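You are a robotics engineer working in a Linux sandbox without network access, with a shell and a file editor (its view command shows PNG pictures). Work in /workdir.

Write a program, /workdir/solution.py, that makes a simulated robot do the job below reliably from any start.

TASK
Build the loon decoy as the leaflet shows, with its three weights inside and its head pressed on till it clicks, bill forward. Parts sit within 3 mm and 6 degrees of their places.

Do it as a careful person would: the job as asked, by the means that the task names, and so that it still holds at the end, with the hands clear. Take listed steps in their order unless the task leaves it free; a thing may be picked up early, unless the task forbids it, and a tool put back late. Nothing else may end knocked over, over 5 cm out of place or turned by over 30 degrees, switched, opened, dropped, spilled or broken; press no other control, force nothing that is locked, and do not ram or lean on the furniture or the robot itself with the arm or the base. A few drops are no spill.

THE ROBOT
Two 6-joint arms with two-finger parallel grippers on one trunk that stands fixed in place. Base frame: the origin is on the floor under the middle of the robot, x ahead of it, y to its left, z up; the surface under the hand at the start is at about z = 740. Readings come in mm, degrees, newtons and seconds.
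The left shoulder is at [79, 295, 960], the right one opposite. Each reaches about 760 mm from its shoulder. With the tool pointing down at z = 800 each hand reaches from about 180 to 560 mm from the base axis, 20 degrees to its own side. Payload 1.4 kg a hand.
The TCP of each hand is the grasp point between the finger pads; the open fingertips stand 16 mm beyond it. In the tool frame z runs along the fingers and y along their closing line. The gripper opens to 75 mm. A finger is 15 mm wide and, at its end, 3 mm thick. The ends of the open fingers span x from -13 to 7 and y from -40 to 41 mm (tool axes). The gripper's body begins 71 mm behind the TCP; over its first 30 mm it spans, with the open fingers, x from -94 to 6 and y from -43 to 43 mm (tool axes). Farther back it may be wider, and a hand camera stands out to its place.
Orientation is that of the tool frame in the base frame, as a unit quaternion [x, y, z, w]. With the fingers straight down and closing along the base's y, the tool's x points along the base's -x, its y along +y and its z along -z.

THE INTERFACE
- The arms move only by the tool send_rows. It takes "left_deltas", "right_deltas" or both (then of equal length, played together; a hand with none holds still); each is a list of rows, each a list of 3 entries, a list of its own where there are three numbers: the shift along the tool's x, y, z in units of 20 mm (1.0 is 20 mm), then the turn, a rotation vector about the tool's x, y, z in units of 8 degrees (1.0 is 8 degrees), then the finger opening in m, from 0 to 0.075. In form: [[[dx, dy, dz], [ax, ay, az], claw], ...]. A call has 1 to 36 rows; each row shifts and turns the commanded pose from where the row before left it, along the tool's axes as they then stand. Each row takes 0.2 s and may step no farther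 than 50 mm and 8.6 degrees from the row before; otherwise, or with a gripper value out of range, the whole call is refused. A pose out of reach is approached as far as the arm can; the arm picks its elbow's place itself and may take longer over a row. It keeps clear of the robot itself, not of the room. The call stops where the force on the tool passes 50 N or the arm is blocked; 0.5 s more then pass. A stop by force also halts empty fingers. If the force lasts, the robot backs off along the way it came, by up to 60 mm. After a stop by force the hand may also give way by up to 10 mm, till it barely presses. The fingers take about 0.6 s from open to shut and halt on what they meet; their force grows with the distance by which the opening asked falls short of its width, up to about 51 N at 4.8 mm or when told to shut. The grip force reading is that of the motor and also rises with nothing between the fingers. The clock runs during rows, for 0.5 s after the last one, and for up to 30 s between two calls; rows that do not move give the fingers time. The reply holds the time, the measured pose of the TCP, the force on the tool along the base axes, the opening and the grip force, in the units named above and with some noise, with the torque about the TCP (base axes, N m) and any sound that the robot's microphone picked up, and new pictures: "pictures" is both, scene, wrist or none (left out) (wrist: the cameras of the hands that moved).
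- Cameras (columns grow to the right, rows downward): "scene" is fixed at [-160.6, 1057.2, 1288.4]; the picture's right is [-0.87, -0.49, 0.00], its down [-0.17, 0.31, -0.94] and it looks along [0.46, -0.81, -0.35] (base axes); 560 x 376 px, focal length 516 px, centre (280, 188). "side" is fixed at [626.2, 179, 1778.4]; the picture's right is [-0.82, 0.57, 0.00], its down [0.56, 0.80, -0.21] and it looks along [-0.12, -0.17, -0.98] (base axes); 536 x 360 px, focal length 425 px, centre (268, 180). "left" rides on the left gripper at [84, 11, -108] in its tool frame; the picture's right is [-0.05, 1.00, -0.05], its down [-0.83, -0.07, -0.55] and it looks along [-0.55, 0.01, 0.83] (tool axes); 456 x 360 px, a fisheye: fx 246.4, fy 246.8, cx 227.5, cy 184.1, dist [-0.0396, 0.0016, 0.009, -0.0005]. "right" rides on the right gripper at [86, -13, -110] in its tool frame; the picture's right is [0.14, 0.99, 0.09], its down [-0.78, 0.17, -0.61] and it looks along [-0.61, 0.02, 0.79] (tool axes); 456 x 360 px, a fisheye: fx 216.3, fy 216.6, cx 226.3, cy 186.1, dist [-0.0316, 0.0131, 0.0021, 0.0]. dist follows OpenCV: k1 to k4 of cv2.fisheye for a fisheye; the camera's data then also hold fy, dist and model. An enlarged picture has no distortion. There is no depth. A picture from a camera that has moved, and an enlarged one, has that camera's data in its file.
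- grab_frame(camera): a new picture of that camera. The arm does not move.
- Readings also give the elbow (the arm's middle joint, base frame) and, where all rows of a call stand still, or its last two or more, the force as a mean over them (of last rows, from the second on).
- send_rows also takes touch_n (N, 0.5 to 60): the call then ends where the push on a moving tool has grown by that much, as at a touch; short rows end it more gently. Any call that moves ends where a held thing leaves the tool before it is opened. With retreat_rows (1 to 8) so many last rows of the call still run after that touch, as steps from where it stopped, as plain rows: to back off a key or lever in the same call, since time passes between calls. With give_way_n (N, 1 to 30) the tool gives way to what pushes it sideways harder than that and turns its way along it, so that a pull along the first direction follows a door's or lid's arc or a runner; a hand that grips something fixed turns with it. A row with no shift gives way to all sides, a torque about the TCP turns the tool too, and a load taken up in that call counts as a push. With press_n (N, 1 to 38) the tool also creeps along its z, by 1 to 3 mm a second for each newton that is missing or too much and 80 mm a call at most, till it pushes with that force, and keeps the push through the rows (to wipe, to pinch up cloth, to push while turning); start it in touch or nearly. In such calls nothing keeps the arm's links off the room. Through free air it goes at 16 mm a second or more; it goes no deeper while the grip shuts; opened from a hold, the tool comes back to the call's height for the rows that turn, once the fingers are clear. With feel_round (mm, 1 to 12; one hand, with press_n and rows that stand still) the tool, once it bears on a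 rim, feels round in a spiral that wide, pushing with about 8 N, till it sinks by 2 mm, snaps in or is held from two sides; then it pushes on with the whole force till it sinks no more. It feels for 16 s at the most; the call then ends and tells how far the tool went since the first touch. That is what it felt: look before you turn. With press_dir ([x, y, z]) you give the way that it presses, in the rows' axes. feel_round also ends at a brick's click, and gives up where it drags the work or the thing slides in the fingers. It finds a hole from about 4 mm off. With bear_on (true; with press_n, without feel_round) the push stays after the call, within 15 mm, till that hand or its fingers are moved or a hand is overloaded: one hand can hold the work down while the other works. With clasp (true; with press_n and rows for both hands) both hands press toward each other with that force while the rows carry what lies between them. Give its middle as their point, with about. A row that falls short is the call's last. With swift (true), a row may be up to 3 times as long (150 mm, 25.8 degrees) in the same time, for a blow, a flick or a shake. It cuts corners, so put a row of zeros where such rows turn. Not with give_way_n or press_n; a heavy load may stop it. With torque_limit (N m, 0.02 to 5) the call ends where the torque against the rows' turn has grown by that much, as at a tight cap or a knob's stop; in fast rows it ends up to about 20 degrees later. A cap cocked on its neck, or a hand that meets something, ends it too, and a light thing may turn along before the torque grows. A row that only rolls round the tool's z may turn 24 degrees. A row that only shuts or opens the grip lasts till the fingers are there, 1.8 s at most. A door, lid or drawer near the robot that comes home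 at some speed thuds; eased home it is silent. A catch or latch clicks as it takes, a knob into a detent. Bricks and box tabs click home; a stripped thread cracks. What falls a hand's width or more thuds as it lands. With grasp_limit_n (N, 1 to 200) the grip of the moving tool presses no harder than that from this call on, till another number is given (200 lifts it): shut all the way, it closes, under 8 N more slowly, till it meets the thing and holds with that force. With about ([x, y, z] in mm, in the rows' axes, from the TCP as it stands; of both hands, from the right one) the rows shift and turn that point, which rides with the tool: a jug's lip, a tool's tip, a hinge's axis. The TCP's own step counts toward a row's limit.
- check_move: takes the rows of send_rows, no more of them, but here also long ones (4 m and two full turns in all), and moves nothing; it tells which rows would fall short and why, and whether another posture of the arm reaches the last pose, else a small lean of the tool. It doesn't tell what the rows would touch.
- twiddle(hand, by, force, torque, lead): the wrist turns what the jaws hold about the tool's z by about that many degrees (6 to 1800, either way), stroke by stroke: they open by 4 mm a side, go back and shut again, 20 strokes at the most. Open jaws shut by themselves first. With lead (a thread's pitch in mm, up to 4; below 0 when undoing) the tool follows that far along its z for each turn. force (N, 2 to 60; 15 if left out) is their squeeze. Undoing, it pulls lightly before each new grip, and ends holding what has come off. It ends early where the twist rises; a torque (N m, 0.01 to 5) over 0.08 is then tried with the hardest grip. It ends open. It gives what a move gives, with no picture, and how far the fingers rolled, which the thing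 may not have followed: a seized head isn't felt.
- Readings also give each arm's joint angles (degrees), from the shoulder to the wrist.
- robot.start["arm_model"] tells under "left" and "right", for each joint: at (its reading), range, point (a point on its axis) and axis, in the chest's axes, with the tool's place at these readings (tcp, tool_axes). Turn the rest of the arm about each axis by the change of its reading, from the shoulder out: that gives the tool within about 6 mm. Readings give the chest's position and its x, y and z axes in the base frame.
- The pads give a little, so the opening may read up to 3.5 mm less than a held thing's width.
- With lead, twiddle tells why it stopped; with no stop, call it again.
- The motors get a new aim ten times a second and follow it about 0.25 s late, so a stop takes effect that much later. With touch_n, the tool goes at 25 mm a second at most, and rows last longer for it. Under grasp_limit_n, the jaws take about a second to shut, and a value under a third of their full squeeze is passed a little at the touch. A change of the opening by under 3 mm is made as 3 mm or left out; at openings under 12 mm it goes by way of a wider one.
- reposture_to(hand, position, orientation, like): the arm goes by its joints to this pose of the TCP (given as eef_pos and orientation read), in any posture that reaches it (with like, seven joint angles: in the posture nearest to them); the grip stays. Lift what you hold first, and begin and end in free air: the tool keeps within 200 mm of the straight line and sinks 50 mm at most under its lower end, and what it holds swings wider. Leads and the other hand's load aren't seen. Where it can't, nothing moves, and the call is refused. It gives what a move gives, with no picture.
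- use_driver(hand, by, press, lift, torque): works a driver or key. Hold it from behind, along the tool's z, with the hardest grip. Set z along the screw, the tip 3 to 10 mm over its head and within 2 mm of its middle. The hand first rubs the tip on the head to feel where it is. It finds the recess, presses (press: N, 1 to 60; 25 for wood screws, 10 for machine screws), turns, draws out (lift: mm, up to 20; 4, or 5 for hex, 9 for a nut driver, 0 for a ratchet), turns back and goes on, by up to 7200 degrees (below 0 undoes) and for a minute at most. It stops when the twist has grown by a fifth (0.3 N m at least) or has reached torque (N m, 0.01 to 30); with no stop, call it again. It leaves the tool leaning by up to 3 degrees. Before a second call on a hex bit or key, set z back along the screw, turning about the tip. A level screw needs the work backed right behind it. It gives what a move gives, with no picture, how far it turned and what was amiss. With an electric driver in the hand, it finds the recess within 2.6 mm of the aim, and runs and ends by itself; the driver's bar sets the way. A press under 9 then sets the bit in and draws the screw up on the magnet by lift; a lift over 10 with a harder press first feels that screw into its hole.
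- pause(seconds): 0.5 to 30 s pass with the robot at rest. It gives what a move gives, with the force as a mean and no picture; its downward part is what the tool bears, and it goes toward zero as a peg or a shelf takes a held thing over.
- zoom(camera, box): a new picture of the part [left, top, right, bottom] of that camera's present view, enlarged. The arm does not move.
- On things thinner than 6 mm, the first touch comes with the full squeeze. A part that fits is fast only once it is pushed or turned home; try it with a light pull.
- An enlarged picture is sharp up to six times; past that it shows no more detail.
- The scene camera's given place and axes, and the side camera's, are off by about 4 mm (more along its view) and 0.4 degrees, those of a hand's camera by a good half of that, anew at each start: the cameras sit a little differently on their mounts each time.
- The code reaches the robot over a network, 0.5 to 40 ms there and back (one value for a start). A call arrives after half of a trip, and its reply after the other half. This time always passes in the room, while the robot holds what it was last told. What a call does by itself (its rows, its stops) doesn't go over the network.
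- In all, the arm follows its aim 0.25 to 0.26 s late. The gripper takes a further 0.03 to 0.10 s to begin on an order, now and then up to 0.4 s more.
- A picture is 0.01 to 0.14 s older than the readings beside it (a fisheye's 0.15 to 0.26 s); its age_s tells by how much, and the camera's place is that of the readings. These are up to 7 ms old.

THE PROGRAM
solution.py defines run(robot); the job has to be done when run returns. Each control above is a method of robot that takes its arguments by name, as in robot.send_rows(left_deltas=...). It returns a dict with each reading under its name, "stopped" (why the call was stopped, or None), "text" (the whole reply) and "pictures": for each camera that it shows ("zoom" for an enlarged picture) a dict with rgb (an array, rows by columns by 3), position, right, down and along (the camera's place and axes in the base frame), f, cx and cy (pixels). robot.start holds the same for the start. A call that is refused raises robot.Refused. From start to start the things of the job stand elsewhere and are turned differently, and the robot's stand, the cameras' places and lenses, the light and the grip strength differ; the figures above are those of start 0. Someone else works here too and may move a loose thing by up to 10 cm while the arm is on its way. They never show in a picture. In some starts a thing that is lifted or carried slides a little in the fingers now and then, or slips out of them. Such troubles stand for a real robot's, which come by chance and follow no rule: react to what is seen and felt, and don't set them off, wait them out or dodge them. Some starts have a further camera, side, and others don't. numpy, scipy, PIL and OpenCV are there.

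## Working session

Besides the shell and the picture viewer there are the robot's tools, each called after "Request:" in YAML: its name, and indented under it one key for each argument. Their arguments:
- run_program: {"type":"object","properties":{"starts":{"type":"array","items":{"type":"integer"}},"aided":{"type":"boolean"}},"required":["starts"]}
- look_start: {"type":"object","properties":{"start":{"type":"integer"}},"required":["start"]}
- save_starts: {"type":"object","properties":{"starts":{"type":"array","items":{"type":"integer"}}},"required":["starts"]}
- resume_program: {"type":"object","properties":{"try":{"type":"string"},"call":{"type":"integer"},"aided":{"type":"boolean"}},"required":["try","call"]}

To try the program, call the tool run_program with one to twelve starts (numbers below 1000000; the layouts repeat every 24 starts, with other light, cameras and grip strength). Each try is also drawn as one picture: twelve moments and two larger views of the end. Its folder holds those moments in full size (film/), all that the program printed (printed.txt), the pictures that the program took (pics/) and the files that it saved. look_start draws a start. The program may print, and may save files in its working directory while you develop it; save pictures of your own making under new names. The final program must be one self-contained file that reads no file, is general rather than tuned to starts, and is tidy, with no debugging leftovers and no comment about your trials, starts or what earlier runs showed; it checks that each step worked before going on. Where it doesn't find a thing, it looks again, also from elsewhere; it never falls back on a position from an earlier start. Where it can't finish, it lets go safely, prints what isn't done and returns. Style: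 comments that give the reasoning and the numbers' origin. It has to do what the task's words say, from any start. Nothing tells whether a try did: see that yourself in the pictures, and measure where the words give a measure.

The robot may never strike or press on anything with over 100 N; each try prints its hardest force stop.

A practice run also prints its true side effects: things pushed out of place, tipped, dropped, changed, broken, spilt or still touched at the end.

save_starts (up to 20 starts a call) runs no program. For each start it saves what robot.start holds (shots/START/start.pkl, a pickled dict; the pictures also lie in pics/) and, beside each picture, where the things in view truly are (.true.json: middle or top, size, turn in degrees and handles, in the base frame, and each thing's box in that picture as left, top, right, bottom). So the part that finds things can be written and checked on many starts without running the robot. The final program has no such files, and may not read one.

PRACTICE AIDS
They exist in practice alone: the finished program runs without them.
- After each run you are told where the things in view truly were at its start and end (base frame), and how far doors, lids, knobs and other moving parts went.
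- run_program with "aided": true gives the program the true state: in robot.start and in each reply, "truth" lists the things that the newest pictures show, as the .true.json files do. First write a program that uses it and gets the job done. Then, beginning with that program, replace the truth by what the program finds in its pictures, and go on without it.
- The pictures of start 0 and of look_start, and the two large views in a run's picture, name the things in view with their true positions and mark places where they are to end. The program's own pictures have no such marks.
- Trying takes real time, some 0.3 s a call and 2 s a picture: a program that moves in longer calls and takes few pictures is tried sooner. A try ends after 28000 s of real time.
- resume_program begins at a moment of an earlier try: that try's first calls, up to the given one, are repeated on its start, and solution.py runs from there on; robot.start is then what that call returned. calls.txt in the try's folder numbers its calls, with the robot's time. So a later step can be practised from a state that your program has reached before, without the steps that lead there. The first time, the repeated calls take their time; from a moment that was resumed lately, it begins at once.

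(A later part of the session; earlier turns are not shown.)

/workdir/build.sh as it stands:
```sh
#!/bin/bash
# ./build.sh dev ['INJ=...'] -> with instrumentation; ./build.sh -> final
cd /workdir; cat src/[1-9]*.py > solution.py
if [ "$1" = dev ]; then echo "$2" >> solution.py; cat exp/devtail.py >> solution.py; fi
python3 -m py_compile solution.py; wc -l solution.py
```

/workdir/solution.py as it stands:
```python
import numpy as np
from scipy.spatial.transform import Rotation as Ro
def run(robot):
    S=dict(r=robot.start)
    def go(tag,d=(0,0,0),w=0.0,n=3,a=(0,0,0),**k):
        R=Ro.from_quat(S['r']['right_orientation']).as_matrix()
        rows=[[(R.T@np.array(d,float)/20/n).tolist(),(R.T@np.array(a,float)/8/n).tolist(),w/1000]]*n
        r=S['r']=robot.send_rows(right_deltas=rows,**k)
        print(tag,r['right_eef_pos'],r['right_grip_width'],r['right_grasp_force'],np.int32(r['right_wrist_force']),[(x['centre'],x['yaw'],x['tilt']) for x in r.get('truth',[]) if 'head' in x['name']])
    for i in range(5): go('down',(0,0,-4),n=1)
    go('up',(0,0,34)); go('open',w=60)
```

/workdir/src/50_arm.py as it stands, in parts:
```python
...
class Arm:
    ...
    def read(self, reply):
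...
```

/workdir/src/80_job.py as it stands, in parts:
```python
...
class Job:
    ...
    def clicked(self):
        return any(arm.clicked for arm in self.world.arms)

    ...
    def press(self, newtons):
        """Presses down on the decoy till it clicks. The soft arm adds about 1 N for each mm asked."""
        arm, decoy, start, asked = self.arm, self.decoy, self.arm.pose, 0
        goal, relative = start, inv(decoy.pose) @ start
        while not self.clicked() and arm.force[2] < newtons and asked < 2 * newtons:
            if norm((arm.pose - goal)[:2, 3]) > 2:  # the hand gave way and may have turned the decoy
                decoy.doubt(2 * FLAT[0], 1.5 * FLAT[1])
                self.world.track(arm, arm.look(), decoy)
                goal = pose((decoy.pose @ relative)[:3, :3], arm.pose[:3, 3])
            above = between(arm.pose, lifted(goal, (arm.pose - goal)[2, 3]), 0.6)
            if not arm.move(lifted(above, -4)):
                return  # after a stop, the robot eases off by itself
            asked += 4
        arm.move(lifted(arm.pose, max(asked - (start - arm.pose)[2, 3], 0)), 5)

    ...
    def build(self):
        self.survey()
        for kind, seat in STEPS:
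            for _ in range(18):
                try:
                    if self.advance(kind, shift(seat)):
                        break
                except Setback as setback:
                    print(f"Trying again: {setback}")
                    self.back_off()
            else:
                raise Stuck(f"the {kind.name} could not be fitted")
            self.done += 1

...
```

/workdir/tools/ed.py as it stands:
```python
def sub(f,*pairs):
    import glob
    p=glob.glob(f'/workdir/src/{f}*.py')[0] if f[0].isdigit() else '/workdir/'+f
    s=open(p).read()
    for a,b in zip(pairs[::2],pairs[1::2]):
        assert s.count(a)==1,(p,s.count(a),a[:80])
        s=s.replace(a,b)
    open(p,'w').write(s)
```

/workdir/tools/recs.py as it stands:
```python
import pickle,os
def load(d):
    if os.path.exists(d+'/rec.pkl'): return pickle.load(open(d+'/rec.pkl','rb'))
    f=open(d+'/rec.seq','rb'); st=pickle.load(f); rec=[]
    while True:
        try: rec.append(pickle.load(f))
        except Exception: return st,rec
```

```bash
cd /workdir && python3 - <<'E'
exec(open('tools/ed.py').read())
sub('80','''        """Presses down on the decoy till it clicks. The soft arm adds about 1 N for each mm asked."""
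        arm, decoy, start, asked = self.arm, self.decoy, self.arm.pose, 0
        goal, relative = start, inv(decoy.pose) @ start
        while not self.clicked() and arm.force[2] < newtons and asked < 2 * newtons:
''','''        """Presses down on the decoy till it clicks. The soft arm adds about 1 N per mm asked.

        The catch takes up to 2 mm before the head is home, so the push goes on for three steps.
        """
        arm, decoy, start, asked, further = self.arm, self.decoy, self.arm.pose, 0, 0
        goal, relative = start, inv(decoy.pose) @ start
        while further < 3 and arm.force[2] < newtons and asked < 2 * newtons:
            further += self.clicked()
''','for _ in range(18):','for _ in range(24):')
E
./build.sh dev && cd /tmp/sm && python3 /workdir/tools/smoke.py 2>&1 | tail -5
```

```text
2110 solution.py
/workdir/tools/smoke.py:27: SyntaxWarning: invalid escape sequence '\^'
  os.system("grep -E 'FOUND|SEATED|SETB|STUCK' log.txt | awk '{print $1,$2}' | tr '\n' ' '; echo; grep -A60 CRASH log.txt | grep -v '\^\^' | tail -12 | cut -c1-160")
FOUND wing+ FOUND hull FOUND collar FOUND weight FOUND dowel FOUND dowel FOUND dowel 
```

Request:
run_program:
  starts: [230,231,232,233,234,235,236,237,238,239]
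  aided: true

```text
start 230: the program ran to its end; ended at 815 s after 571 calls; force stops 0; side effects: none; picture: runs/044_start230/film.png
truly, at the start (base frame, mm): decoy hull middle [408.0, 56.0, 783.0], turned 9.0 degrees; decoy wing middle [511.0, 312.0, 756.0], turned -91.0 degrees; decoy wing middle [422.0, 276.0, 756.0], turned -69.0 degrees; ballast weight middle [431.0, -260.0, 757.0], turned -154.0 degrees; ballast weight middle [654.0, 206.0, 757.0], turned -161.0 degrees; ballast weight middle [521.0, -109.0, 757.0], turned 112.0 degrees; decoy back middle [649.0, 402.0, 767.0], turned -85.0 degrees; decoy tail middle [374.0, -170.0, 756.0], turned 136.0 degrees; striped collar middle [549.0, -187.0, 752.0], turned 38.0 degrees; decoy head middle [650.0, -86.0, 757.0], turned 62.0 degrees; reel rung middle [386.0, 466.0, 774.0], turned -128.0 degrees; reel rung middle [425.0, 487.0, 774.0], turned -85.0 degrees; reel rung middle [397.0, 557.0, 774.0], turned -103.0 degrees; reel rung middle [322.0, 599.0, 774.0], turned -87.0 degrees
truly, at the end (base frame, mm): decoy hull middle [408.0, 56.0, 783.0], turned 9.0 degrees; decoy wing middle [417.0, 96.0, 796.0], turned 9.0 degrees; decoy wing middle [429.0, 19.0, 796.0], turned 9.0 degrees; ballast weight middle [409.0, 56.0, 785.0], turned 20.0 degrees; ballast weight middle [447.0, 62.0, 785.0], turned 135.0 degrees; ballast weight middle [372.0, 50.0, 785.0], turned -103.0 degrees; decoy back middle [411.0, 56.0, 807.0], turned -171.0 degrees; decoy tail middle [518.0, 73.0, 796.0], turned 9.0 degrees; striped collar middle [314.0, 41.0, 792.0], turned 76.0 degrees; decoy head middle [282.0, 36.0, 834.0], turned 8.0 degrees; reel rung middle [322.0, 599.0, 774.0],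 turned -87.0 degrees; reel rung middle [397.0, 557.0, 774.0], turned -103.0 degrees; reel rung middle [386.0, 466.0, 774.0], turned -128.0 degrees; reel rung middle [425.0, 487.0, 774.0], turned -85.0 degrees; reel wall plate middle [397.0, 708.0, 807.0], turned -78.0 degrees
JUDGE OK [] n9 worst 1.3 snap True done 9

start 231: the program ran to its end; ended at 695 s after 513 calls; force stops 0; side effects: none; picture: runs/044_start231/film.png
truly, at the start (base frame, mm): decoy hull middle [357.0, 133.0, 782.0], turned -153.0 degrees; decoy wing middle [431.0, 343.0, 756.0], turned -97.0 degrees; decoy wing middle [305.0, 295.0, 756.0], turned -79.0 degrees; ballast weight middle [558.0, 99.0, 757.0], turned 34.0 degrees; ballast weight middle [426.0, -104.0, 757.0], turned 142.0 degrees; ballast weight middle [355.0, -23.0, 757.0], turned 0.0 degrees; decoy back middle [588.0, 374.0, 766.0], turned -165.0 degrees; decoy tail middle [614.0, 3.0, 756.0], turned -23.0 degrees; striped collar middle [499.0, -41.0, 752.0], turned 102.0 degrees; decoy head middle [661.0, -207.0, 757.0], turned 108.0 degrees; reel rung middle [402.0, 482.0, 774.0], turned -66.0 degrees; reel rung middle [382.0, 527.0, 774.0], turned -96.0 degrees; reel rung middle [290.0, 559.0, 774.0], turned -40.0 degrees; reel rung middle [452.0, 589.0, 774.0], turned -97.0 degrees; decoy leaflet middle [764.0, 141.0, 876.0], turned -82.0 degrees; reel knob middle [497.0, 618.0, 754.0], turned -117.0 degrees
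truly, at the end (base frame, mm): decoy hull middle [357.0, 133.0, 782.0], turned -153.0 degrees; decoy wing middle [360.0, 92.0, 796.0], turned -152.0 degrees; decoy wing middle [326.0, 161.0, 796.0], turned -153.0 degrees; ballast weight middle [321.0, 115.0, 785.0], turned -56.0 degrees; ballast weight middle [355.0, 133.0, 785.0], turned 156.0 degrees; ballast weight middle [389.0, 150.0, 785.0], turned -6.0 degrees; decoy back middle [355.0, 133.0, 806.0], turned -152.0 degrees; decoy tail middle [257.0, 82.0, 796.0], turned -153.0 degrees; striped collar middle [442.0, 176.0, 792.0], turned -50.0 degrees; decoy head middle [470.0, 190.0, 835.0], turned -154.0 degrees; reel rung middle [290.0, 559.0, 774.0], turned -40.0 degrees; reel rung middle [382.0, 527.0, 774.0], turned -96.0 degrees; reel wall plate middle [285.0, 752.0, 807.0], turned -41.0 degrees; reel rung middle [402.0, 482.0, 774.0], turned -66.0 degrees; reel rung middle [452.0, 589.0, 774.0], turned -97.0 degrees; axle spacer middle [462.0, 701.0, 751.0], turned -55.0 degrees
JUDGE OK [] n9 worst 1.2 snap True done 9

start 232: the program ran to its end; ended at 751 s after 513 calls; force stops 0; side effects: none; picture: runs/044_start232/film.png
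truly, at the start (base frame, mm): decoy hull middle [328.0, -24.0, 775.0], turned -47.0 degrees; decoy wing middle [544.0, 198.0, 749.0], turned -87.0 degrees; decoy wing middle [389.0, 211.0, 749.0], turned -101.0 degrees; ballast weight middle [634.0, 14.0, 750.0], turned 114.0 degrees; ballast weight middle [271.0, -411.0, 750.0], turned -95.0 degrees; ballast weight middle [564.0, -117.0, 750.0], turned -70.0 degrees; decoy back middle [659.0, 200.0, 759.0], turned 91.0 degrees; decoy tail middle [376.0, -281.0, 749.0], turned -142.0 degrees; striped collar middle [562.0, -269.0, 745.0], turned -42.0 degrees; decoy head middle [497.0, -452.0, 750.0], turned 101.0 degrees; reel rung middle [441.0, 368.0, 767.0], turned -82.0 degrees; reel rung middle [394.0, 427.0, 767.0], turned -44.0 degrees
truly, at the end (base frame, mm): decoy hull middle [328.0, -24.0, 775.0], turned -47.0 degrees; decoy wing middle [367.0, -8.0, 789.0], turned -46.0 degrees; decoy wing middle [311.0, -62.0, 789.0], turned -47.0 degrees; ballast weight middle [330.0, -25.0, 778.0], turned 69.0 degrees; ballast weight middle [356.0, -53.0, 778.0], turned 6.0 degrees; ballast weight middle [304.0, 3.0, 778.0], turned 60.0 degrees; decoy back middle [330.0, -26.0, 799.0], turned -47.0 degrees; decoy tail middle [405.0, -105.0, 789.0], turned -46.0 degrees; striped collar middle [263.0, 46.0, 785.0], turned 135.0 degrees; decoy head middle [241.0, 67.0, 828.0], turned -46.0 degrees; reel rung middle [394.0, 427.0, 767.0], turned -44.0 degrees; reel rung middle [441.0, 368.0, 767.0], turned -82.0 degrees; reel rung middle [485.0, 434.0, 767.0], turned -124.0 degrees
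JUDGE OK [] n9 worst 1.9 snap True done 9

start 233: the program ran to its end; ended at 779 s after 602 calls; force stops 0; side effects: none; picture: runs/044_start233/film.png
truly, at the start (base frame, mm): decoy hull middle [422.0, -27.0, 779.0], turned -158.0 degrees; decoy wing middle [550.0, 198.0, 753.0], turned -86.0 degrees; decoy wing middle [469.0, 163.0, 753.0], turned -85.0 degrees; ballast weight middle [334.0, -277.0, 754.0], turned 32.0 degrees; ballast weight middle [570.0, -283.0, 754.0], turned 66.0 degrees; ballast weight middle [359.0, -213.0, 754.0], turned -49.0 degrees; decoy back middle [662.0, 154.0, 763.0], turned -67.0 degrees; decoy tail middle [598.0, -40.0, 753.0], turned 103.0 degrees; striped collar middle [582.0, -180.0, 749.0], turned -3.0 degrees; decoy head middle [467.0, -385.0, 754.0], turned 71.0 degrees; reel rung middle [451.0, 380.0, 771.0], turned -130.0 degrees; reel rung middle [486.0, 500.0, 771.0], turned -78.0 degrees; reel rung middle [506.0, 359.0, 771.0], turned -54.0 degrees; reel wall plate middle [454.0, 638.0, 804.0], turned -97.0 degrees; reel rung middle [564.0, 516.0, 771.0], turned -93.0 degrees; reel knob middle [645.0, 454.0, 751.0], turned -71.0 degrees
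truly, at the end (base frame, mm): decoy hull middle [421.0, -40.0, 779.0], turned -173.0 degrees; decoy wing middle [410.0, -80.0, 793.0], turned -173.0 degrees; decoy wing middle [400.0, -3.0, 793.0], turned -173.0 degrees; ballast weight middle [381.0, -44.0, 782.0], turned -53.0 degrees; ballast weight middle [456.0, -35.0, 782.0], turned -137.0 degrees; ballast weight middle [419.0, -40.0, 782.0], turned -15.0 degrees; decoy back middle [418.0, -41.0, 803.0], turned 6.0 degrees; decoy tail middle [309.0, -53.0, 793.0], turned -173.0 degrees; striped collar middle [514.0, -28.0, 789.0], turned 34.0 degrees; decoy head middle [547.0, -27.0, 831.0], turned -179.0 degrees; reel wall plate middle [454.0, 638.0, 804.0], turned -97.0 degrees; reel rung middle [486.0, 500.0, 771.0], turned -78.0 degrees; reel rung middle [451.0, 380.0, 771.0], turned -130.0 degrees
JUDGE FAIL ['head'] n9 worst 3.2 snap True done 9

start 234: the program ran to its end; ended at 857 s after 596 calls; force stops 0; side effects: none; picture: runs/044_start234/film.png
truly, at the start (base frame, mm): decoy hull middle [440.0, -49.0, 769.0], turned -168.0 degrees; decoy wing middle [507.0, 207.0, 743.0], turned -101.0 degrees; decoy wing middle [353.0, 252.0, 743.0], turned -116.0 degrees; ballast weight middle [520.0, -223.0, 744.0], turned 67.0 degrees; ballast weight middle [420.0, -216.0, 744.0], turned 137.0 degrees; ballast weight middle [426.0, -165.0, 744.0], turned 89.0 degrees; decoy back middle [627.0, 162.0, 753.0], turned 51.0 degrees; decoy tail middle [650.0, -101.0, 743.0], turned 104.0 degrees; striped collar middle [653.0, 72.0, 739.0], turned -108.0 degrees; decoy head middle [525.0, -375.0, 744.0], turned 129.0 degrees; reel rung middle [445.0, 432.0, 761.0], turned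 -69.0 degrees; reel rung middle [492.0, 448.0, 761.0], turned -85.0 degrees; reel rung middle [437.0, 489.0, 761.0], turned -53.0 degrees; reel rung middle [547.0, 521.0, 761.0], turned -128.0 degrees
truly, at the end (base frame, mm): decoy hull middle [460.0, -42.0, 769.0], turned -166.0 degrees; decoy wing middle [454.0, -84.0, 783.0], turned -166.0 degrees; decoy wing middle [435.0, -9.0, 783.0], turned -165.0 degrees; ballast weight middle [494.0, -34.0, 772.0], turned -171.0 degrees; ballast weight middle [457.0, -43.0, 772.0], turned 62.0 degrees; ballast weight middle [420.0, -53.0, 772.0], turned 117.0 degrees; decoy back middle [457.0, -43.0, 793.0], turned -166.0 degrees; decoy tail middle [350.0, -70.0, 783.0], turned -167.0 degrees; striped collar middle [551.0, -19.0, 779.0], turned 92.0 degrees; decoy head middle [583.0, -11.0, 821.0], turned -166.0 degrees; reel rung middle [437.0, 489.0, 761.0], turned -53.0 degrees; reel wall plate middle [412.0, 720.0, 794.0], turned -45.0 degrees; reel rung middle [445.0, 432.0, 761.0], turned -69.0 degrees
JUDGE OK [] n9 worst 2.0 snap True done 9

start 235: the program ran to its end; ended at 683 s after 511 calls; force stops 0; side effects: none; picture: runs/044_start235/film.png
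truly, at the start (base frame, mm): decoy hull middle [476.0, 80.0, 778.0], turned -91.0 degrees; decoy wing middle [544.0, 363.0, 751.0], turned -96.0 degrees; decoy wing middle [298.0, 245.0, 751.0], turned -107.0 degrees; ballast weight middle [521.0, -257.0, 752.0], turned -1.0 degrees; ballast weight middle [413.0, -87.0, 752.0], turned 28.0 degrees; ballast weight middle [539.0, -300.0, 752.0], turned 7.0 degrees; decoy back middle [587.0, 113.0, 762.0], turned -77.0 degrees; decoy tail middle [347.0, 65.0, 751.0], turned 80.0 degrees; striped collar middle [354.0, -165.0, 747.0], turned 56.0 degrees; decoy head middle [608.0, -158.0, 752.0], turned -161.0 degrees; reel rung middle [341.0, 467.0, 769.0], turned -66.0 degrees; reel rung middle [400.0, 459.0, 769.0], turned -134.0 degrees; reel rung middle [328.0, 529.0, 769.0], turned -35.0 degrees; reel rung middle [270.0, 525.0, 769.0], turned -101.0 degrees
truly, at the end (base frame, mm): decoy hull middle [475.0, 80.0, 778.0], turned -91.0 degrees; decoy wing middle [514.0, 64.0, 791.0], turned -90.0 degrees; decoy wing middle [436.0, 65.0, 791.0], turned -91.0 degrees; ballast weight middle [476.0, 78.0, 780.0], turned 74.0 degrees; ballast weight middle [475.0, 40.0, 781.0], turned 63.0 degrees; decoy back middle [475.0, 78.0, 802.0], turned -91.0 degrees; decoy tail middle [474.0, -32.0, 791.0], turned -90.0 degrees; striped collar middle [476.0, 175.0, 787.0], turned 84.0 degrees; decoy head middle [476.0, 207.0, 830.0], turned -91.0 degrees; reel rung middle [270.0, 525.0, 769.0], turned -101.0 degrees; reel rung middle [328.0, 529.0, 769.0], turned -35.0 degrees; reel rung middle [341.0, 467.0, 769.0], turned -66.0 degrees; reel wall plate middle [327.0, 691.0, 802.0], turned -39.0 degrees; reel rung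 middle [400.0, 459.0, 769.0], turned -134.0 degrees; pegged disc middle [259.0, 896.0, 754.0], turned -77.0 degrees
JUDGE OK [] n9 worst 1.6 snap True done 9

start 236: the program ran to its end; ended at 681 s after 485 calls; force stops 0; side effects: none; picture: runs/044_start236/film.png
truly, at the start (base frame, mm): decoy hull middle [307.0, -22.0, 772.0], turned -5.0 degrees; decoy wing middle [528.0, 214.0, 745.0], turned -77.0 degrees; decoy wing middle [353.0, 178.0, 745.0], turned -65.0 degrees; ballast weight middle [496.0, -203.0, 747.0], turned -123.0 degrees; ballast weight middle [457.0, -340.0, 747.0], turned 1.0 degrees; ballast weight middle [306.0, -258.0, 747.0], turned -101.0 degrees; decoy back middle [629.0, 55.0, 756.0], turned 82.0 degrees; decoy tail middle [511.0, -60.0, 745.0], turned 49.0 degrees; striped collar middle [257.0, -267.0, 741.0], turned -56.0 degrees; decoy head middle [501.0, -501.0, 746.0], turned -88.0 degrees; reel rung middle [466.0, 322.0, 763.0], turned -65.0 degrees; reel rung middle [396.0, 381.0, 763.0], turned -37.0 degrees; reel rung middle [548.0, 343.0, 763.0], turned -96.0 degrees; reel rung middle [473.0, 408.0, 763.0], turned -114.0 degrees
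truly, at the end (base frame, mm): decoy hull middle [346.0, -22.0, 772.0], turned -45.0 degrees; decoy wing middle [385.0, -5.0, 785.0], turned -45.0 degrees; decoy wing middle [330.0, -60.0, 785.0], turned -45.0 degrees; ballast weight middle [348.0, -23.0, 775.0], turned -107.0 degrees; ballast weight middle [374.0, -50.0, 775.0], turned -132.0 degrees; decoy back middle [347.0, -23.0, 796.0], turned -45.0 degrees; decoy tail middle [427.0, -100.0, 785.0], turned -45.0 degrees; striped collar middle [278.0, 45.0, 781.0], turned -44.0 degrees; decoy head middle [256.0, 67.0, 824.0], turned -45.0 degrees; reel rung middle [396.0, 381.0, 763.0], turned -37.0 degrees; reel wall plate middle [470.0, 568.0, 796.0], turned -88.0 degrees; reel rung middle [473.0, 408.0, 763.0], turned -114.0 degrees
JUDGE OK [] n9 worst 2.1 snap True done 9

start 237: the program ran to its end; ended at 775 s after 515 calls; force stops 0; side effects: none; picture: runs/044_start237/film.png
truly, at the start (base frame, mm): decoy hull middle [476.0, -83.0, 773.0], turned -98.0 degrees; decoy wing middle [557.0, 138.0, 747.0], turned -91.0 degrees; decoy wing middle [466.0, 194.0, 747.0], turned -124.0 degrees; ballast weight middle [355.0, -246.0, 748.0], turned 84.0 degrees; ballast weight middle [360.0, -75.0, 748.0], turned 80.0 degrees; ballast weight middle [234.0, -221.0, 748.0], turned 87.0 degrees; decoy back middle [388.0, 143.0, 757.0], turned 87.0 degrees; decoy tail middle [652.0, 54.0, 746.0], turned -118.0 degrees; striped collar middle [479.0, -326.0, 742.0], turned -134.0 degrees; decoy head middle [432.0, -471.0, 747.0], turned -69.0 degrees; reel rung middle [459.0, 339.0, 765.0], turned -128.0 degrees; reel rung middle [488.0, 412.0, 765.0], turned -51.0 degrees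; reel rung middle [552.0, 337.0, 765.0], turned -54.0 degrees; reel wall plate middle [556.0, 577.0, 797.0], turned -91.0 degrees; reel rung middle [604.0, 442.0, 765.0], turned -129.0 degrees
truly, at the end (base frame, mm): decoy hull middle [476.0, -84.0, 773.0], turned -98.0 degrees; decoy wing middle [512.0, -105.0, 787.0], turned -97.0 degrees; decoy wing middle [435.0, -94.0, 787.0], turned -98.0 degrees; ballast weight middle [470.0, -123.0, 776.0], turned 74.0 degrees; ballast weight middle [481.0, -48.0, 776.0], turned 131.0 degrees; ballast weight middle [475.0, -86.0, 776.0], turned 2.0 degrees; decoy back middle [475.0, -86.0, 797.0], turned 83.0 degrees; decoy tail middle [461.0, -195.0, 786.0], turned -98.0 degrees; striped collar middle [489.0, 11.0, 782.0], turned -22.0 degrees; decoy head middle [494.0, 42.0, 825.0], turned -98.0 degrees; reel rung middle [488.0, 412.0, 765.0], turned -51.0 degrees; reel rung middle [459.0, 339.0, 765.0], turned -128.0 degrees
JUDGE OK [] n9 worst 1.1 snap True done 9

start 238: the program ran to its end; ended at 645 s after 450 calls; force stops 0; side effects: none; picture: runs/044_start238/film.png
truly, at the start (base frame, mm): decoy hull middle [465.0, -32.0, 772.0], turned -102.0 degrees; decoy wing middle [497.0, 266.0, 746.0], turned -82.0 degrees; decoy wing middle [304.0, 207.0, 746.0], turned -104.0 degrees; ballast weight middle [359.0, 82.0, 747.0], turned -110.0 degrees; ballast weight middle [350.0, -85.0, 747.0], turned 77.0 degrees; ballast weight middle [619.0, -123.0, 747.0], turned -40.0 degrees; decoy back middle [586.0, 101.0, 756.0], turned -94.0 degrees; decoy tail middle [619.0, -40.0, 745.0], turned -116.0 degrees; striped collar middle [378.0, -231.0, 741.0], turned -141.0 degrees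; decoy head middle [579.0, -298.0, 746.0], turned -129.0 degrees; reel rung middle [440.0, 376.0, 764.0], turned -123.0 degrees; reel rung middle [358.0, 448.0, 764.0], turned -31.0 degrees; reel rung middle [443.0, 450.0, 764.0], turned -34.0 degrees
truly, at the end (base frame, mm): decoy hull middle [448.0, -58.0, 772.0], turned -101.0 degrees; decoy wing middle [483.0, -80.0, 786.0], turned -101.0 degrees; decoy wing middle [407.0, -65.0, 786.0], turned -102.0 degrees; ballast weight middle [455.0, -22.0, 775.0], turned 178.0 degrees; ballast weight middle [448.0, -60.0, 775.0], turned 17.0 degrees; ballast weight middle [440.0, -97.0, 775.0], turned -52.0 degrees; decoy back middle [448.0, -59.0, 796.0], turned -101.0 degrees; decoy tail middle [425.0, -168.0, 785.0], turned -101.0 degrees; striped collar middle [467.0, 36.0, 781.0], turned -64.0 degrees; decoy head middle [473.0, 67.0, 824.0], turned -101.0 degrees; reel rung middle [358.0, 448.0, 764.0], turned -31.0 degrees; reel rung middle [443.0, 450.0, 764.0], turned -34.0 degrees; reel wall plate middle [441.0, 668.0, 796.0], turned -77.0 degrees; reel rung middle [440.0, 376.0, 764.0], turned -123.0 degrees; reel rung middle [520.0, 492.0, 764.0], turned -60.0 degrees
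JUDGE OK [] n9 worst 1.6 snap True done 9

start 239: the program ran to its end; ended at 876 s after 598 calls; force stops 0; side effects: none; picture: runs/044_start239/film.png
truly, at the start (base frame, mm): decoy hull middle [378.0, -51.0, 786.0], turned -92.0 degrees; decoy wing middle [730.0, 198.0, 760.0], turned -96.0 degrees; decoy wing middle [556.0, 221.0, 760.0], turned -78.0 degrees; ballast weight middle [710.0, -158.0, 761.0], turned 100.0 degrees; ballast weight middle [550.0, -409.0, 761.0], turned -32.0 degrees; ballast weight middle [516.0, -281.0, 761.0], turned -29.0 degrees; decoy back middle [530.0, -3.0, 770.0], turned -105.0 degrees; decoy tail middle [661.0, 18.0, 760.0], turned 168.0 degrees; striped collar middle [469.0, -253.0, 756.0], turned 132.0 degrees; decoy head middle [669.0, -346.0, 761.0], turned 133.0 degrees; reel rung middle [488.0, 414.0, 778.0], turned -97.0 degrees; reel rung middle [487.0, 464.0, 778.0], turned -94.0 degrees; reel rung middle [588.0, 452.0, 778.0], turned -67.0 degrees; reel rung middle [642.0, 354.0, 778.0], turned -52.0 degrees; reel knob middle [662.0, 449.0, 758.0], turned -132.0 degrees; reel wall plate middle [622.0, 622.0, 811.0], turned -112.0 degrees
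truly, at the end (base frame, mm): decoy hull middle [377.0, -52.0, 786.0], turned -92.0 degrees; decoy wing middle [416.0, -69.0, 800.0], turned -92.0 degrees; decoy wing middle [338.0, -66.0, 800.0], turned -92.0 degrees; ballast weight middle [378.0, -16.0, 789.0], turned -114.0 degrees; ballast weight middle [377.0, -92.0, 789.0], turned -126.0 degrees; ballast weight middle [378.0, -54.0, 789.0], turned 103.0 degrees; decoy back middle [377.0, -53.0, 810.0], turned -92.0 degrees; decoy tail middle [373.0, -164.0, 800.0], turned -92.0 degrees; striped collar middle [381.0, 44.0, 796.0], turned -82.0 degrees; decoy head middle [381.0, 75.0, 839.0], turned -92.0 degrees; reel rung middle [487.0, 464.0, 778.0], turned -94.0 degrees; reel rung middle [488.0, 414.0, 778.0], turned -97.0 degrees
JUDGE OK [] n9 worst 1.4 snap True done 9
```

```bash
cd /workdir && python3 tools/sum.py 044; awk '/ADVANCE head/{f=1} f' runs/044_start233/log.txt | tail -62 | cut -c1-170
```

```text
044/230 wi:PI+ wi:PI+ we:PI+ we:PI+ we:PI+ ta:PDPI+ ba:SLPI-+ co:PI+ he:SLPDPDPI- | hy-1/1 | OK 1.3
044/231 wi:PI+ wi:PI+ we:PI+ we:PI+ we:PI+ ta:PDPI+ ba:PI-+ co:PI+ he:PDPDPI+ | hy-1/1 | OK 1.2
044/232 wi:PI+ wi:PI+ we:PI+ we:PDPI+ we:PI+ ta:PI+ ba:PB!LPDP!PI+ co:PI+ he:PDPDPI- | hy1/1 | OK 1.9
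      back isn't properly in  [c319]; back lies otherwise than planned for [c353]
044/233 wi:PI+ wi:PI+ we:PI+ we:PI+ we:P!LPI+ ta:PDPI+ ba:PI--+ co:PI-+ he:PDPDPI- | hy-6/2 | FAIL ['head'] n9 worst 3.2
      weight isn't where it was [c226]
044/234 wi:PI+ wi:PI+ we:PI+ we:PI+ we:PI+ ta:S!SLPDP!LPI+ ba:PDPI+ co:PDPI+ he:PDPDPI+ | hy0/1 | OK 2.0
      tail lies otherwise than planned for [c254]; tail isn't where it was [c305]
044/235 wi:PI+ wi:PI+ we:PI+ we:PI+ we:PI+ ta:PI+ ba:P!LPDPI+ co:PI+ he:PDPDPI- | hy0/1 | OK 1.6
       missed back [c293]
044/236 wi:PI+ wi:PI+ we:PI+ we:PI+ we:PI+ ta:PI+ ba:PDP!PI+ co:P!LPI+ he:TTPDPI+ | hy0/0 | OK 2.1
      back lies otherwise than planned for [c298]; collar slipped  [c343]
044/237 wi:PDPI+ wi:PI+ we:PI+ we:PI+ we:PI+ ta:SLSLPDPI+ ba:PI+ co:PI+ he:PDPDPI+ | hy0/1 | OK 1.1
044/238 wi:PDPI!I+ wi:PI+ we:PI+ we:PI+ we:PI+ ta:PI+ ba:PDPI+ co:PI+ he:PDPI+ | hy0/0 | OK 1.6
      way to seat has changed [c97]
044/239 wi:SLSLPI+ wi:PI+ we:PDPI+ we:PI+ we:PI+ ta:SLPDP!LPI+ ba:PI+ co:PI+ he:PDPDPI+ | hy0/1 | OK 1.4
      tail slipped  [c393]
ADVANCE head [c499 cpu73]
  pick right [ 446. -348.  760.] yaw 71 tilt 88 | tool [ 457. -351.  770.] yaw -19 tilt 3 roll 0 pad [ 0.  0. 11.] slack 36 [c499 cpu79]
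      k124 tips mm8 sup 0.96 sh 0.89 sur 0.6 [ 0.1 -0.1  0.2] [-0.1 -0.   0.1]
      k124 head mm0 sup 0.89 sh 0.95 sur 0.7 [-1.2 -0.3 -0.1] [ 0.1 -0.1 -0.2]
      k125 head mm0 sup 0.86 sh 0.88 sur 1.3 [-0.7 -0.7 -0.6] [ 0.1 -0.1  0. ]
    reach True [-0.5 -0.3  0.3] F [-2.8, 0.2, 0.6]
      k126 head mm0 sup 0.99 sh 0.59 sur 0.6 [ 0.3  0.1 -0.7] [0.6 0.4 0.5]
    width 37.4
      k127 head mm0 sup 1.00 sh 0.59 sur 0.3 [ 0.   0.2 -0.2] [ 0.1 -0.1 -0.1]
  set_down [ 378. -381.  760.] yaw -42 tilt 88 | tool [ 370. -390.  770.] yaw -133 tilt 3 [c516 cpu80]
    reach True [-0.4  0.5 -0.4] in hull [ 81.1 330.6  16.2] F [-1.0, -2.0, 0.9]
      k128 head mm0 sup 0.91 sh 0.81 sur 1.1 [-0.6 -1.9  0.1] [-0.4 -0.2  0.3]
ADVANCE head [c522 cpu80]
  pick right [ 377. -381.  760.] yaw -42 tilt 88 | tool [ 365. -394.  767.] yaw 48 tilt 48 roll -1 pad [ 0.  0. 11.] slack 40 [c522 cpu85]
      k129 tips mm8 sup 0.70 sh 0.89 sur 0.2 [ 0.1  0.  -0. ] [ 0. -0.  0.]
      k129 head mm0 sup 0.83 sh 1.00 sur 1.7 [-0.4 -1.4  1.9] [-0.5  0.8  0.1]
      k130 head mm0 sup 0.72 sh 1.00 sur 0.9 [ 0.1 -0.3  0.8] [-0.1  0.  -0.1]
      k130 head mm25 sup 0.72 sh 1.00 sur 0.9 [ 0.1 -0.3  0.8] [-0.  -0.  -0.1]
      k130 head mm25L sup 0.70 sh 1.00 sur 0.2 [ 0.1 -0.3  0.9] [-0.1  0.  -0. ]
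    reach True [ 0.4 -0.4  0.2] F [0.7, -2.0, -0.9]
      k131 head mm0 sup 0.86 sh 0.80 sur 0.9 [0.1 0.3 1.1] [-0.3 -0.9 -0.2]
    width 37.8
      k132 head mm0 sup 0.93 sh 0.87 sur 0.9 [-0.   0.1  0.7] [-0.2  0.3 -0.1]
  set_down [ 303. -406.  742.] yaw -150 tilt 5 | tool [ 305. -411.  760.] yaw -71 tilt 35 [c539 cpu87]
    reach True [-0.8  1.8  2.4] in hull [159.2 345.6   0.1] F [-2.0, 2.0, 4.3]
      k133 head mm0 sup 0.94 sh 0.86 sur 1.1 [ 3.9 -0.3  1.1] [-0.1  0.1 -3.3]
ADVANCE head [c550 cpu87]
  pick right [ 303. -404.  740.] yaw -154 tilt 0 | tool [ 300. -406.  766.] yaw 36 tilt 20 roll -0 pad [ 0.  0. 16.] slack 33 [c550 cpu87]
      k134 tips mm8 sup 0.98 sh 1.00 sur 0.7 [-0.4 -0.   0.3] [-0. -0.  0.]
      k134 head mm0 sup 0.93 sh 1.00 sur 0.7 [0.2 0.9 0.5] [ 0.  -0.1  0.1]
      k135 head mm0 sup 0.93 sh 1.00 sur 0.5 [0.7 0.  0.3] [-0.   0.1 -0. ]
    reach True [ 0.9 -0.6  0.8] F [0.1, 0.4, 0.7]
      k136 head mm0 sup 0.87 sh 0.42 sur 0.9 [0.9 2.8 0.1] [-1.7  0.3 -3.8]
    width 37.8
  insert tool [514. -32. 822.] yaw 11 tilt 19 slack 29 [c561 cpu88]
      k137 head mm0 sup 0.95 sh 0.41 sur 0.5 [-0.3  0.6 -0.4] [ 0.4 -0.4 -1.5]
      k137 hull mm0 sup 0.82 sh 0.56 sur 1.0 [ 0.2 -1.   1.2] [-0.4  0.2 -0. ]
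      k138 head mm0 sup 0.98 sh 0.41 sur 0.6 [-0.2  0.7 -0.4] [ 0.6 -0.4 -1.8]
      k138 hull mm0 sup 0.82 sh 0.48 sur 0.7 [ 0.4 -0.7  0.6] [-0.1  0.1  0.1]
    reach False [ 0.1 -0.3  7.4] in hull [-95.    0.4  62.8] F [3.0, 1.6, 9.0]
      k139 hull mm0 sup 0.89 sh 0.42 sur 1.1 [ 0.1  0.  -0.9] [0.3 0.1 0.1]
      k139 head mm0 sup 0.83 sh 0.41 sur 0.3 [ 0.2  0.2 -0. ] [ 0.2 -0.2 -0.4]
    ! heard: snap
  PRESS [8, 12, 16, '*14', 19, 22, 27, 11]
ADVANCE head [c590 cpu88]
      k140 hull mm0 sup 0.87 sh 0.40 sur 1.3 [-0.7 -0.   1.3] [-0.1  0.1  0.1]
      k140 head mm0 sup 0.90 sh 1.00 sur 2.2 [0.4 3.5 2. ] [ 0.4  0.5 -6.3]
    misfit 1.28
      k141 hull mm0 sup 0.85 sh 0.56 sur 1.6 [1.3 0.4 1.8] [-0.2 -0.3  0.5]
      k141 head mm0 sup 0.93 sh 0.65 sur 1.3 [-0.   1.6  0.7] [ 0.7  1.1 -3.3]
    misfit 0.73
  SEATED head [-0.4  0.2  0.4] [c596 cpu89]
TRUTH wing [16 38 40] 0/0; wing [ 16 -39  40] 0/0; weig [40 -1 28] 120/0; weig [-35  -1  28] 36/0; weig [ 2  0 28] 158/0; back [ 3  1 40] 179/0; tail [113  -1  40] 0/0; c
JUDGE FAIL ['head'] n9 worst 3.2 snap True done 9
END done 9 [c600 cpu89] pics 141
```

```bash
cd /workdir && cat tools/tr.py; python3 tools/tr.py 044_start233 head right 549 600 | cut -c1-200; python3 tools/tr.py 044_start233 hull right 1 600 | cut -c1-200 | awk 'NR%3==0' | head -40
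```

```text
import sys; sys.path.insert(0,'/workdir/tools')
import recs, numpy as np, glob
st,rec=recs.load(glob.glob('/workdir/runs/'+sys.argv[1])[0]); name,s,a,b=sys.argv[2:6]
for i in range(int(a)-1,min(int(b),len(rec))):
    n,r,t=rec[i]
    if n=='zoom': continue
    h=[(np.int32(x['centre']).tolist(),x.get('yaw'),x.get('tilt')) for x in t or [] if name in x['name']]
    print(i+1,r[s+'_eef_pos'],r[s+'_grip_width'],r[s+'_grasp_force'],np.int32(r[s+'_wrist_force']),*h,*[l for l in r['text'].split('\n') if 'heard' in l])
549 [321.8, -450.1, 770.0] 61.6 0.1 [0 2 0] ([331, -385, 775], -154.0, 0)
550 [321.5, -449.3, 822.9] 61.6 0.1 [ 0  0 -1] ([331, -385, 775], -154.0, 0)
551 [320.7, -449.3, 841.9] 64.8 0.1 [ 1  0 -1] ([331, -385, 775], -154.0, 0)
552 [296.7, -402.6, 843.0] 64.8 0.1 [ 2 -1  0] ([331, -385, 775], -154.0, 0)
553 [298.6, -402.1, 832.7] 64.8 0.0 [0 0 1] ([331, -385, 775], -154.0, 0)
554 [298.5, -402.3, 831.9] 64.8 0.0 [0 0 0] ([331, -385, 775], -154.0, 0)
555 [300.5, -400.4, 802.1] 64.8 0.1 [0 0 0] ([331, -385, 775], -154.0, 0)
556 [300.4, -400.4, 802.1] 64.8 0.0 [0 0 1] ([331, -385, 775], -154.0, 0)
557 [299.2, -402.3, 794.7] 64.8 0.1 [0 0 1] ([331, -385, 775], -154.0, 0)
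558 [299.9, -402.9, 767.6] 64.8 0.0 [0 0 0] ([331, -385, 775], -154.0, 0)
559 [300.5, -403.0, 767.7] 37.8 55.4 [0 0 0] ([332, -385, 776], -154.0, 0)
560 [299.3, -402.8, 830.0] 37.8 55.0 [ 0  0 -2] ([331, -385, 838], -154.0, 0)
561 [299.3, -402.8, 830.0] 37.8 55.0 [ 1  0 -1] ([331, -385, 838], -154.0, 0)
562 [510.3, -29.4, 882.8] 37.4 54.9 [-2  0  0] ([546, -27, 889], -179.0, 2)
563 [512.3, -28.8, 877.4] 37.4 54.6 [-5 -3 -1] ([548, -26, 884], -179.0, 3)
564 [512.4, -28.7, 877.6] 37.4 54.3 [-3 -2 -1] ([548, -26, 884], -179.0, 3)
565 [509.3, -30.4, 852.8] 37.4 54.5 [5 3 0] ([545, -28, 857], -179.0, 3)
566 [510.6, -27.6, 855.2] 37.4 54.6 [ 0  0 -1] ([547, -27, 861], -180.0, 3)
567 [511.8, -29.5, 854.9] 37.4 55.3 [-2 -1 -1] ([547, -27, 861], -180.0, 2)
568 [513.5, -28.1, 858.4] 37.4 54.9 [-4 -3  0] ([549, -26, 865], -180.0, 2)
569 [510.8, -29.7, 854.5] 37.4 54.9 [3 2 0] ([546, -28, 860], -180.0, 3)
570 [510.7, -29.7, 854.4] 37.4 54.8 [2 2 0] ([546, -28, 860], -180.0, 3)
571 [511.8, -28.2, 856.3] 37.4 54.8 [-1 -1 -1] ([548, -27, 863], -180.0, 2)
572 [511.8, -28.2, 856.3] 37.4 54.6 [-3 -1 -1] ([548, -27, 863], -180.0, 2)
573 [511.4, -28.1, 849.4] 37.4 55.2 [-1 -1  0] ([547, -27, 856], -179.0, 3)
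574 [509.8, -28.8, 846.2] 37.4 54.8 [5 3 0] ([545, -28, 851], -179.0, 3)
575 [512.6, -27.5, 849.5] 37.4 54.2 [-1 -1 -2] ([548, -26, 856], -179.0, 2)
576 [509.6, -28.0, 847.3] 37.4 54.5 [ 0  0 -1] ([546, -27, 853], -179.0, 3)
577 [510.1, -27.9, 848.3] 37.4 54.5 [4 3 0] ([546, -27, 854], -179.0, 2)
578 [511.0, -28.2, 848.6] 37.4 54.1 [ 0  0 -2] ([546, -27, 854], -179.0, 2)
579 [511.1, -28.5, 829.5] 37.4 54.4 [3 1 9] ([547, -27, 837], -179.0, 2)
580 [511.0, -28.6, 829.3] 37.4 54.2 [0 1 8] ([547, -27, 837], -179.0, 2)
581 [511.1, -29.1, 827.6] 37.4 55.0 [ 0  0 11] ([547, -27, 836], -179.0, 2)
582 [510.9, -28.6, 826.1] 37.4 54.8 [ 0  0 15] ([547, -27, 835], -179.0, 2)
583 [510.9, -29.1, 822.0] 37.4 53.7 [-3 -1 14] ([546, -27, 831], -179.0, 2) heard: snap
584 [510.6, -28.9, 821.2] 37.4 54.0 [-2 -1 18] ([546, -27, 831], -179.0, 2)
585 [510.7, -29.0, 820.3] 37.4 54.4 [-7 -4 22] ([547, -27, 831], -179.0, 2)
586 [510.5, -28.6, 819.5] 37.4 54.0 [-4 -2 27] ([547, -27, 831], -179.0, 2)
587 [511.1, -28.3, 822.5] 37.4 54.3 [-8 -3 10] ([547, -27, 831], -179.0, 2)
588 [510.8, -27.8, 825.2] 57.7 0.0 [-1  0  0] ([547, -27, 831], -179.0, 2)
589 [510.8, -27.8, 825.2] 57.7 0.0 [0 0 0] ([547, -27, 831], -179.0, 2)
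590 [513.9, -27.1, 867.5] 57.7 0.1 [-2 -1 -1] ([547, -27, 831], -179.0, 2)
591 [514.0, -27.1, 867.6] 57.7 0.1 [-2 -1  0] ([547, -27, 831], -179.0, 2)
592 [514.4, -26.8, 904.4] 57.7 0.0 [-2 -1 -1] ([547, -27, 831], -179.0, 2)
593 [486.8, -64.3, 909.0] 57.7 0.1 [0 0 0] ([547, -27, 831], -179.0, 2)
594 [484.8, -64.4, 906.8] 57.7 0.0 [0 0 0] ([547, -27, 831], -179.0, 2)
595 [486.4, -63.7, 910.2] 0.0 39.6 [-1  0  0] ([547, -27, 831], -179.0, 2)
596 [486.4, -63.7, 910.2] 0.0 39.3 [0 0 0] ([547, -27, 831], -179.0, 2)
597 [486.8, -64.0, 920.2] 0.0 39.7 [-6 -2  0] ([547, -27, 831], -179.0, 2)
598 [307.7, -193.8, 995.7] 0.0 39.8 [3 1 1] ([547, -27, 831], -179.0, 2)
599 [307.6, -193.8, 996.2] 0.0 39.8 [1 1 1] ([547, -27, 831], -179.0, 2)
600 [133.6, -562.9, 995.9] 0.0 39.8 [ 0  1 -1] ([547, -27, 831], -179.0, 2)
3 [250.4, -473.9, 972.2] 74.9 0.2 [0 0 0] ([422, -27, 779], -158.0, 0)
6 [405.5, -103.6, 1017.0] 74.9 0.1 [-2  0 -1] ([422, -27, 779], -158.0, 0)
9 [405.2, -92.5, 1017.4] 0.0 42.4 [0 0 0] ([422, -27, 779], -158.0, 0)
28 [500.4, -161.1, 987.4] 0.0 42.7 [6 0 1] ([422, -27, 779], -158.0, 0)
35 [469.3, -374.4, 990.9] 0.0 42.3 [3 0 2] ([422, -27, 779], -158.0, 0)
38 [471.2, -376.4, 992.5] 0.0 42.4 [-3  0 -1] ([422, -27, 779], -158.0, 0)
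41 [285.5, -355.8, 1014.5] 0.0 42.4 [1 0 0] ([422, -27, 779], -158.0, 0)
44 [328.8, -308.0, 995.8] 0.0 42.8 [-1  0 -2] ([422, -27, 779], -158.0, 0)
47 [132.3, -559.3, 993.4] 0.0 42.6 [0 1 0] ([422, -27, 779], -158.0, 0)
53 [132.3, -559.3, 993.4] 0.0 42.4 [0 1 0] ([422, -27, 779], -158.0, 0)
56 [132.3, -559.3, 993.4] 0.0 42.0 [ 0  1 -1] ([422, -27, 779], -158.0, 0)
60 [132.3, -559.3, 993.4] 0.0 42.1 [0 1 0] ([422, -27, 779], -158.0, 0)
63 [132.3, -559.3, 993.4] 0.0 42.0 [0 0 0] ([422, -27, 779], -158.0, 0)
66 [132.3, -559.3, 993.4] 0.0 42.9 [0 0 0] ([422, -27, 779], -158.0, 0)
69 [132.3, -559.3, 993.4] 0.0 42.3 [0 0 0] ([422, -27, 779], -158.0, 0)
72 [132.3, -559.3, 993.4] 0.0 42.3 [0 1 0] ([422, -27, 779], -158.0, 0)
75 [132.3, -559.3, 993.4] 0.0 42.0 [0 1 0] ([422, -27, 779], -158.0, 0)
78 [132.3, -559.3, 993.4] 0.0 42.3 [-1  0 -1] ([422, -27, 779], -158.0, 0)
81 [132.3, -559.3, 993.4] 0.0 42.5 [0 1 0] ([422, -27, 779], -158.0, 0)
84 [132.3, -559.3, 993.4] 0.0 42.4 [0 1 0] ([422, -27, 779], -158.0, 0)
87 [132.3, -559.3, 993.4] 0.0 42.0 [0 1 0] ([422, -27, 779], -158.0, 0)
90 [132.3, -559.3, 993.4] 0.0 42.4 [0 0 0] ([422, -27, 779], -158.0, 0)
93 [132.3, -559.3, 993.4] 0.0 42.0 [0 0 0] ([422, -27, 779], -158.0, 0)
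96 [132.3, -559.3, 993.4] 0.0 42.2 [0 2 0] ([422, -27, 779], -158.0, 0)
99 [132.3, -559.3, 993.4] 0.0 42.4 [0 0 0] ([422, -27, 779], -158.0, 0)
102 [132.3, -559.3, 993.4] 0.0 42.3 [ 0  1 -1] ([423, -27, 779], -158.0, 0)
105 [132.3, -559.3, 993.4] 0.0 42.7 [0 0 0] ([423, -27, 779], -158.0, 0)
108 [132.3, -559.3, 993.4] 0.0 42.4 [-1  1 -1] ([423, -27, 779], -158.0, 0)
111 [132.3, -559.3, 993.4] 0.0 42.4 [0 0 0] ([423, -27, 779], -158.0, 0)
114 [132.3, -559.3, 993.4] 0.0 42.6 [0 0 0] ([423, -27, 779], -158.0, 0)
117 [132.3, -559.3, 993.4] 0.0 41.8 [ 0  1 -1] ([423, -27, 779], -158.0, 0)
120 [132.3, -559.3, 993.4] 0.0 42.2 [0 0 0] ([423, -27, 779], -158.0, 0)
123 [132.3, -559.3, 993.4] 0.0 42.2 [-1  1  0] ([423, -27, 779], -158.0, 0)
126 [132.3, -559.3, 993.4] 0.0 42.4 [0 1 0] ([423, -27, 779], -158.0, 0)
129 [132.3, -559.3, 993.4] 0.0 42.7 [0 1 0] ([423, -27, 779], -158.0, 0)
132 [132.3, -559.3, 993.4] 0.0 42.1 [-1  1  0] ([423, -27, 779], -158.0, 0)
135 [132.3, -559.3, 993.4] 0.0 42.4 [0 0 0] ([423, -27, 779], -158.0, 0)
138 [132.3, -559.3, 993.4] 0.0 42.0 [0 0 0] ([423, -27, 779], -158.0, 0)
141 [132.3, -559.4, 993.4] 0.0 42.7 [0 1 0] ([423, -27, 779], -158.0, 0)
144 [570.5, -282.7, 835.4] 47.6 0.0 [-3  0 -1] ([423, -27, 779], -158.0, 0)
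```

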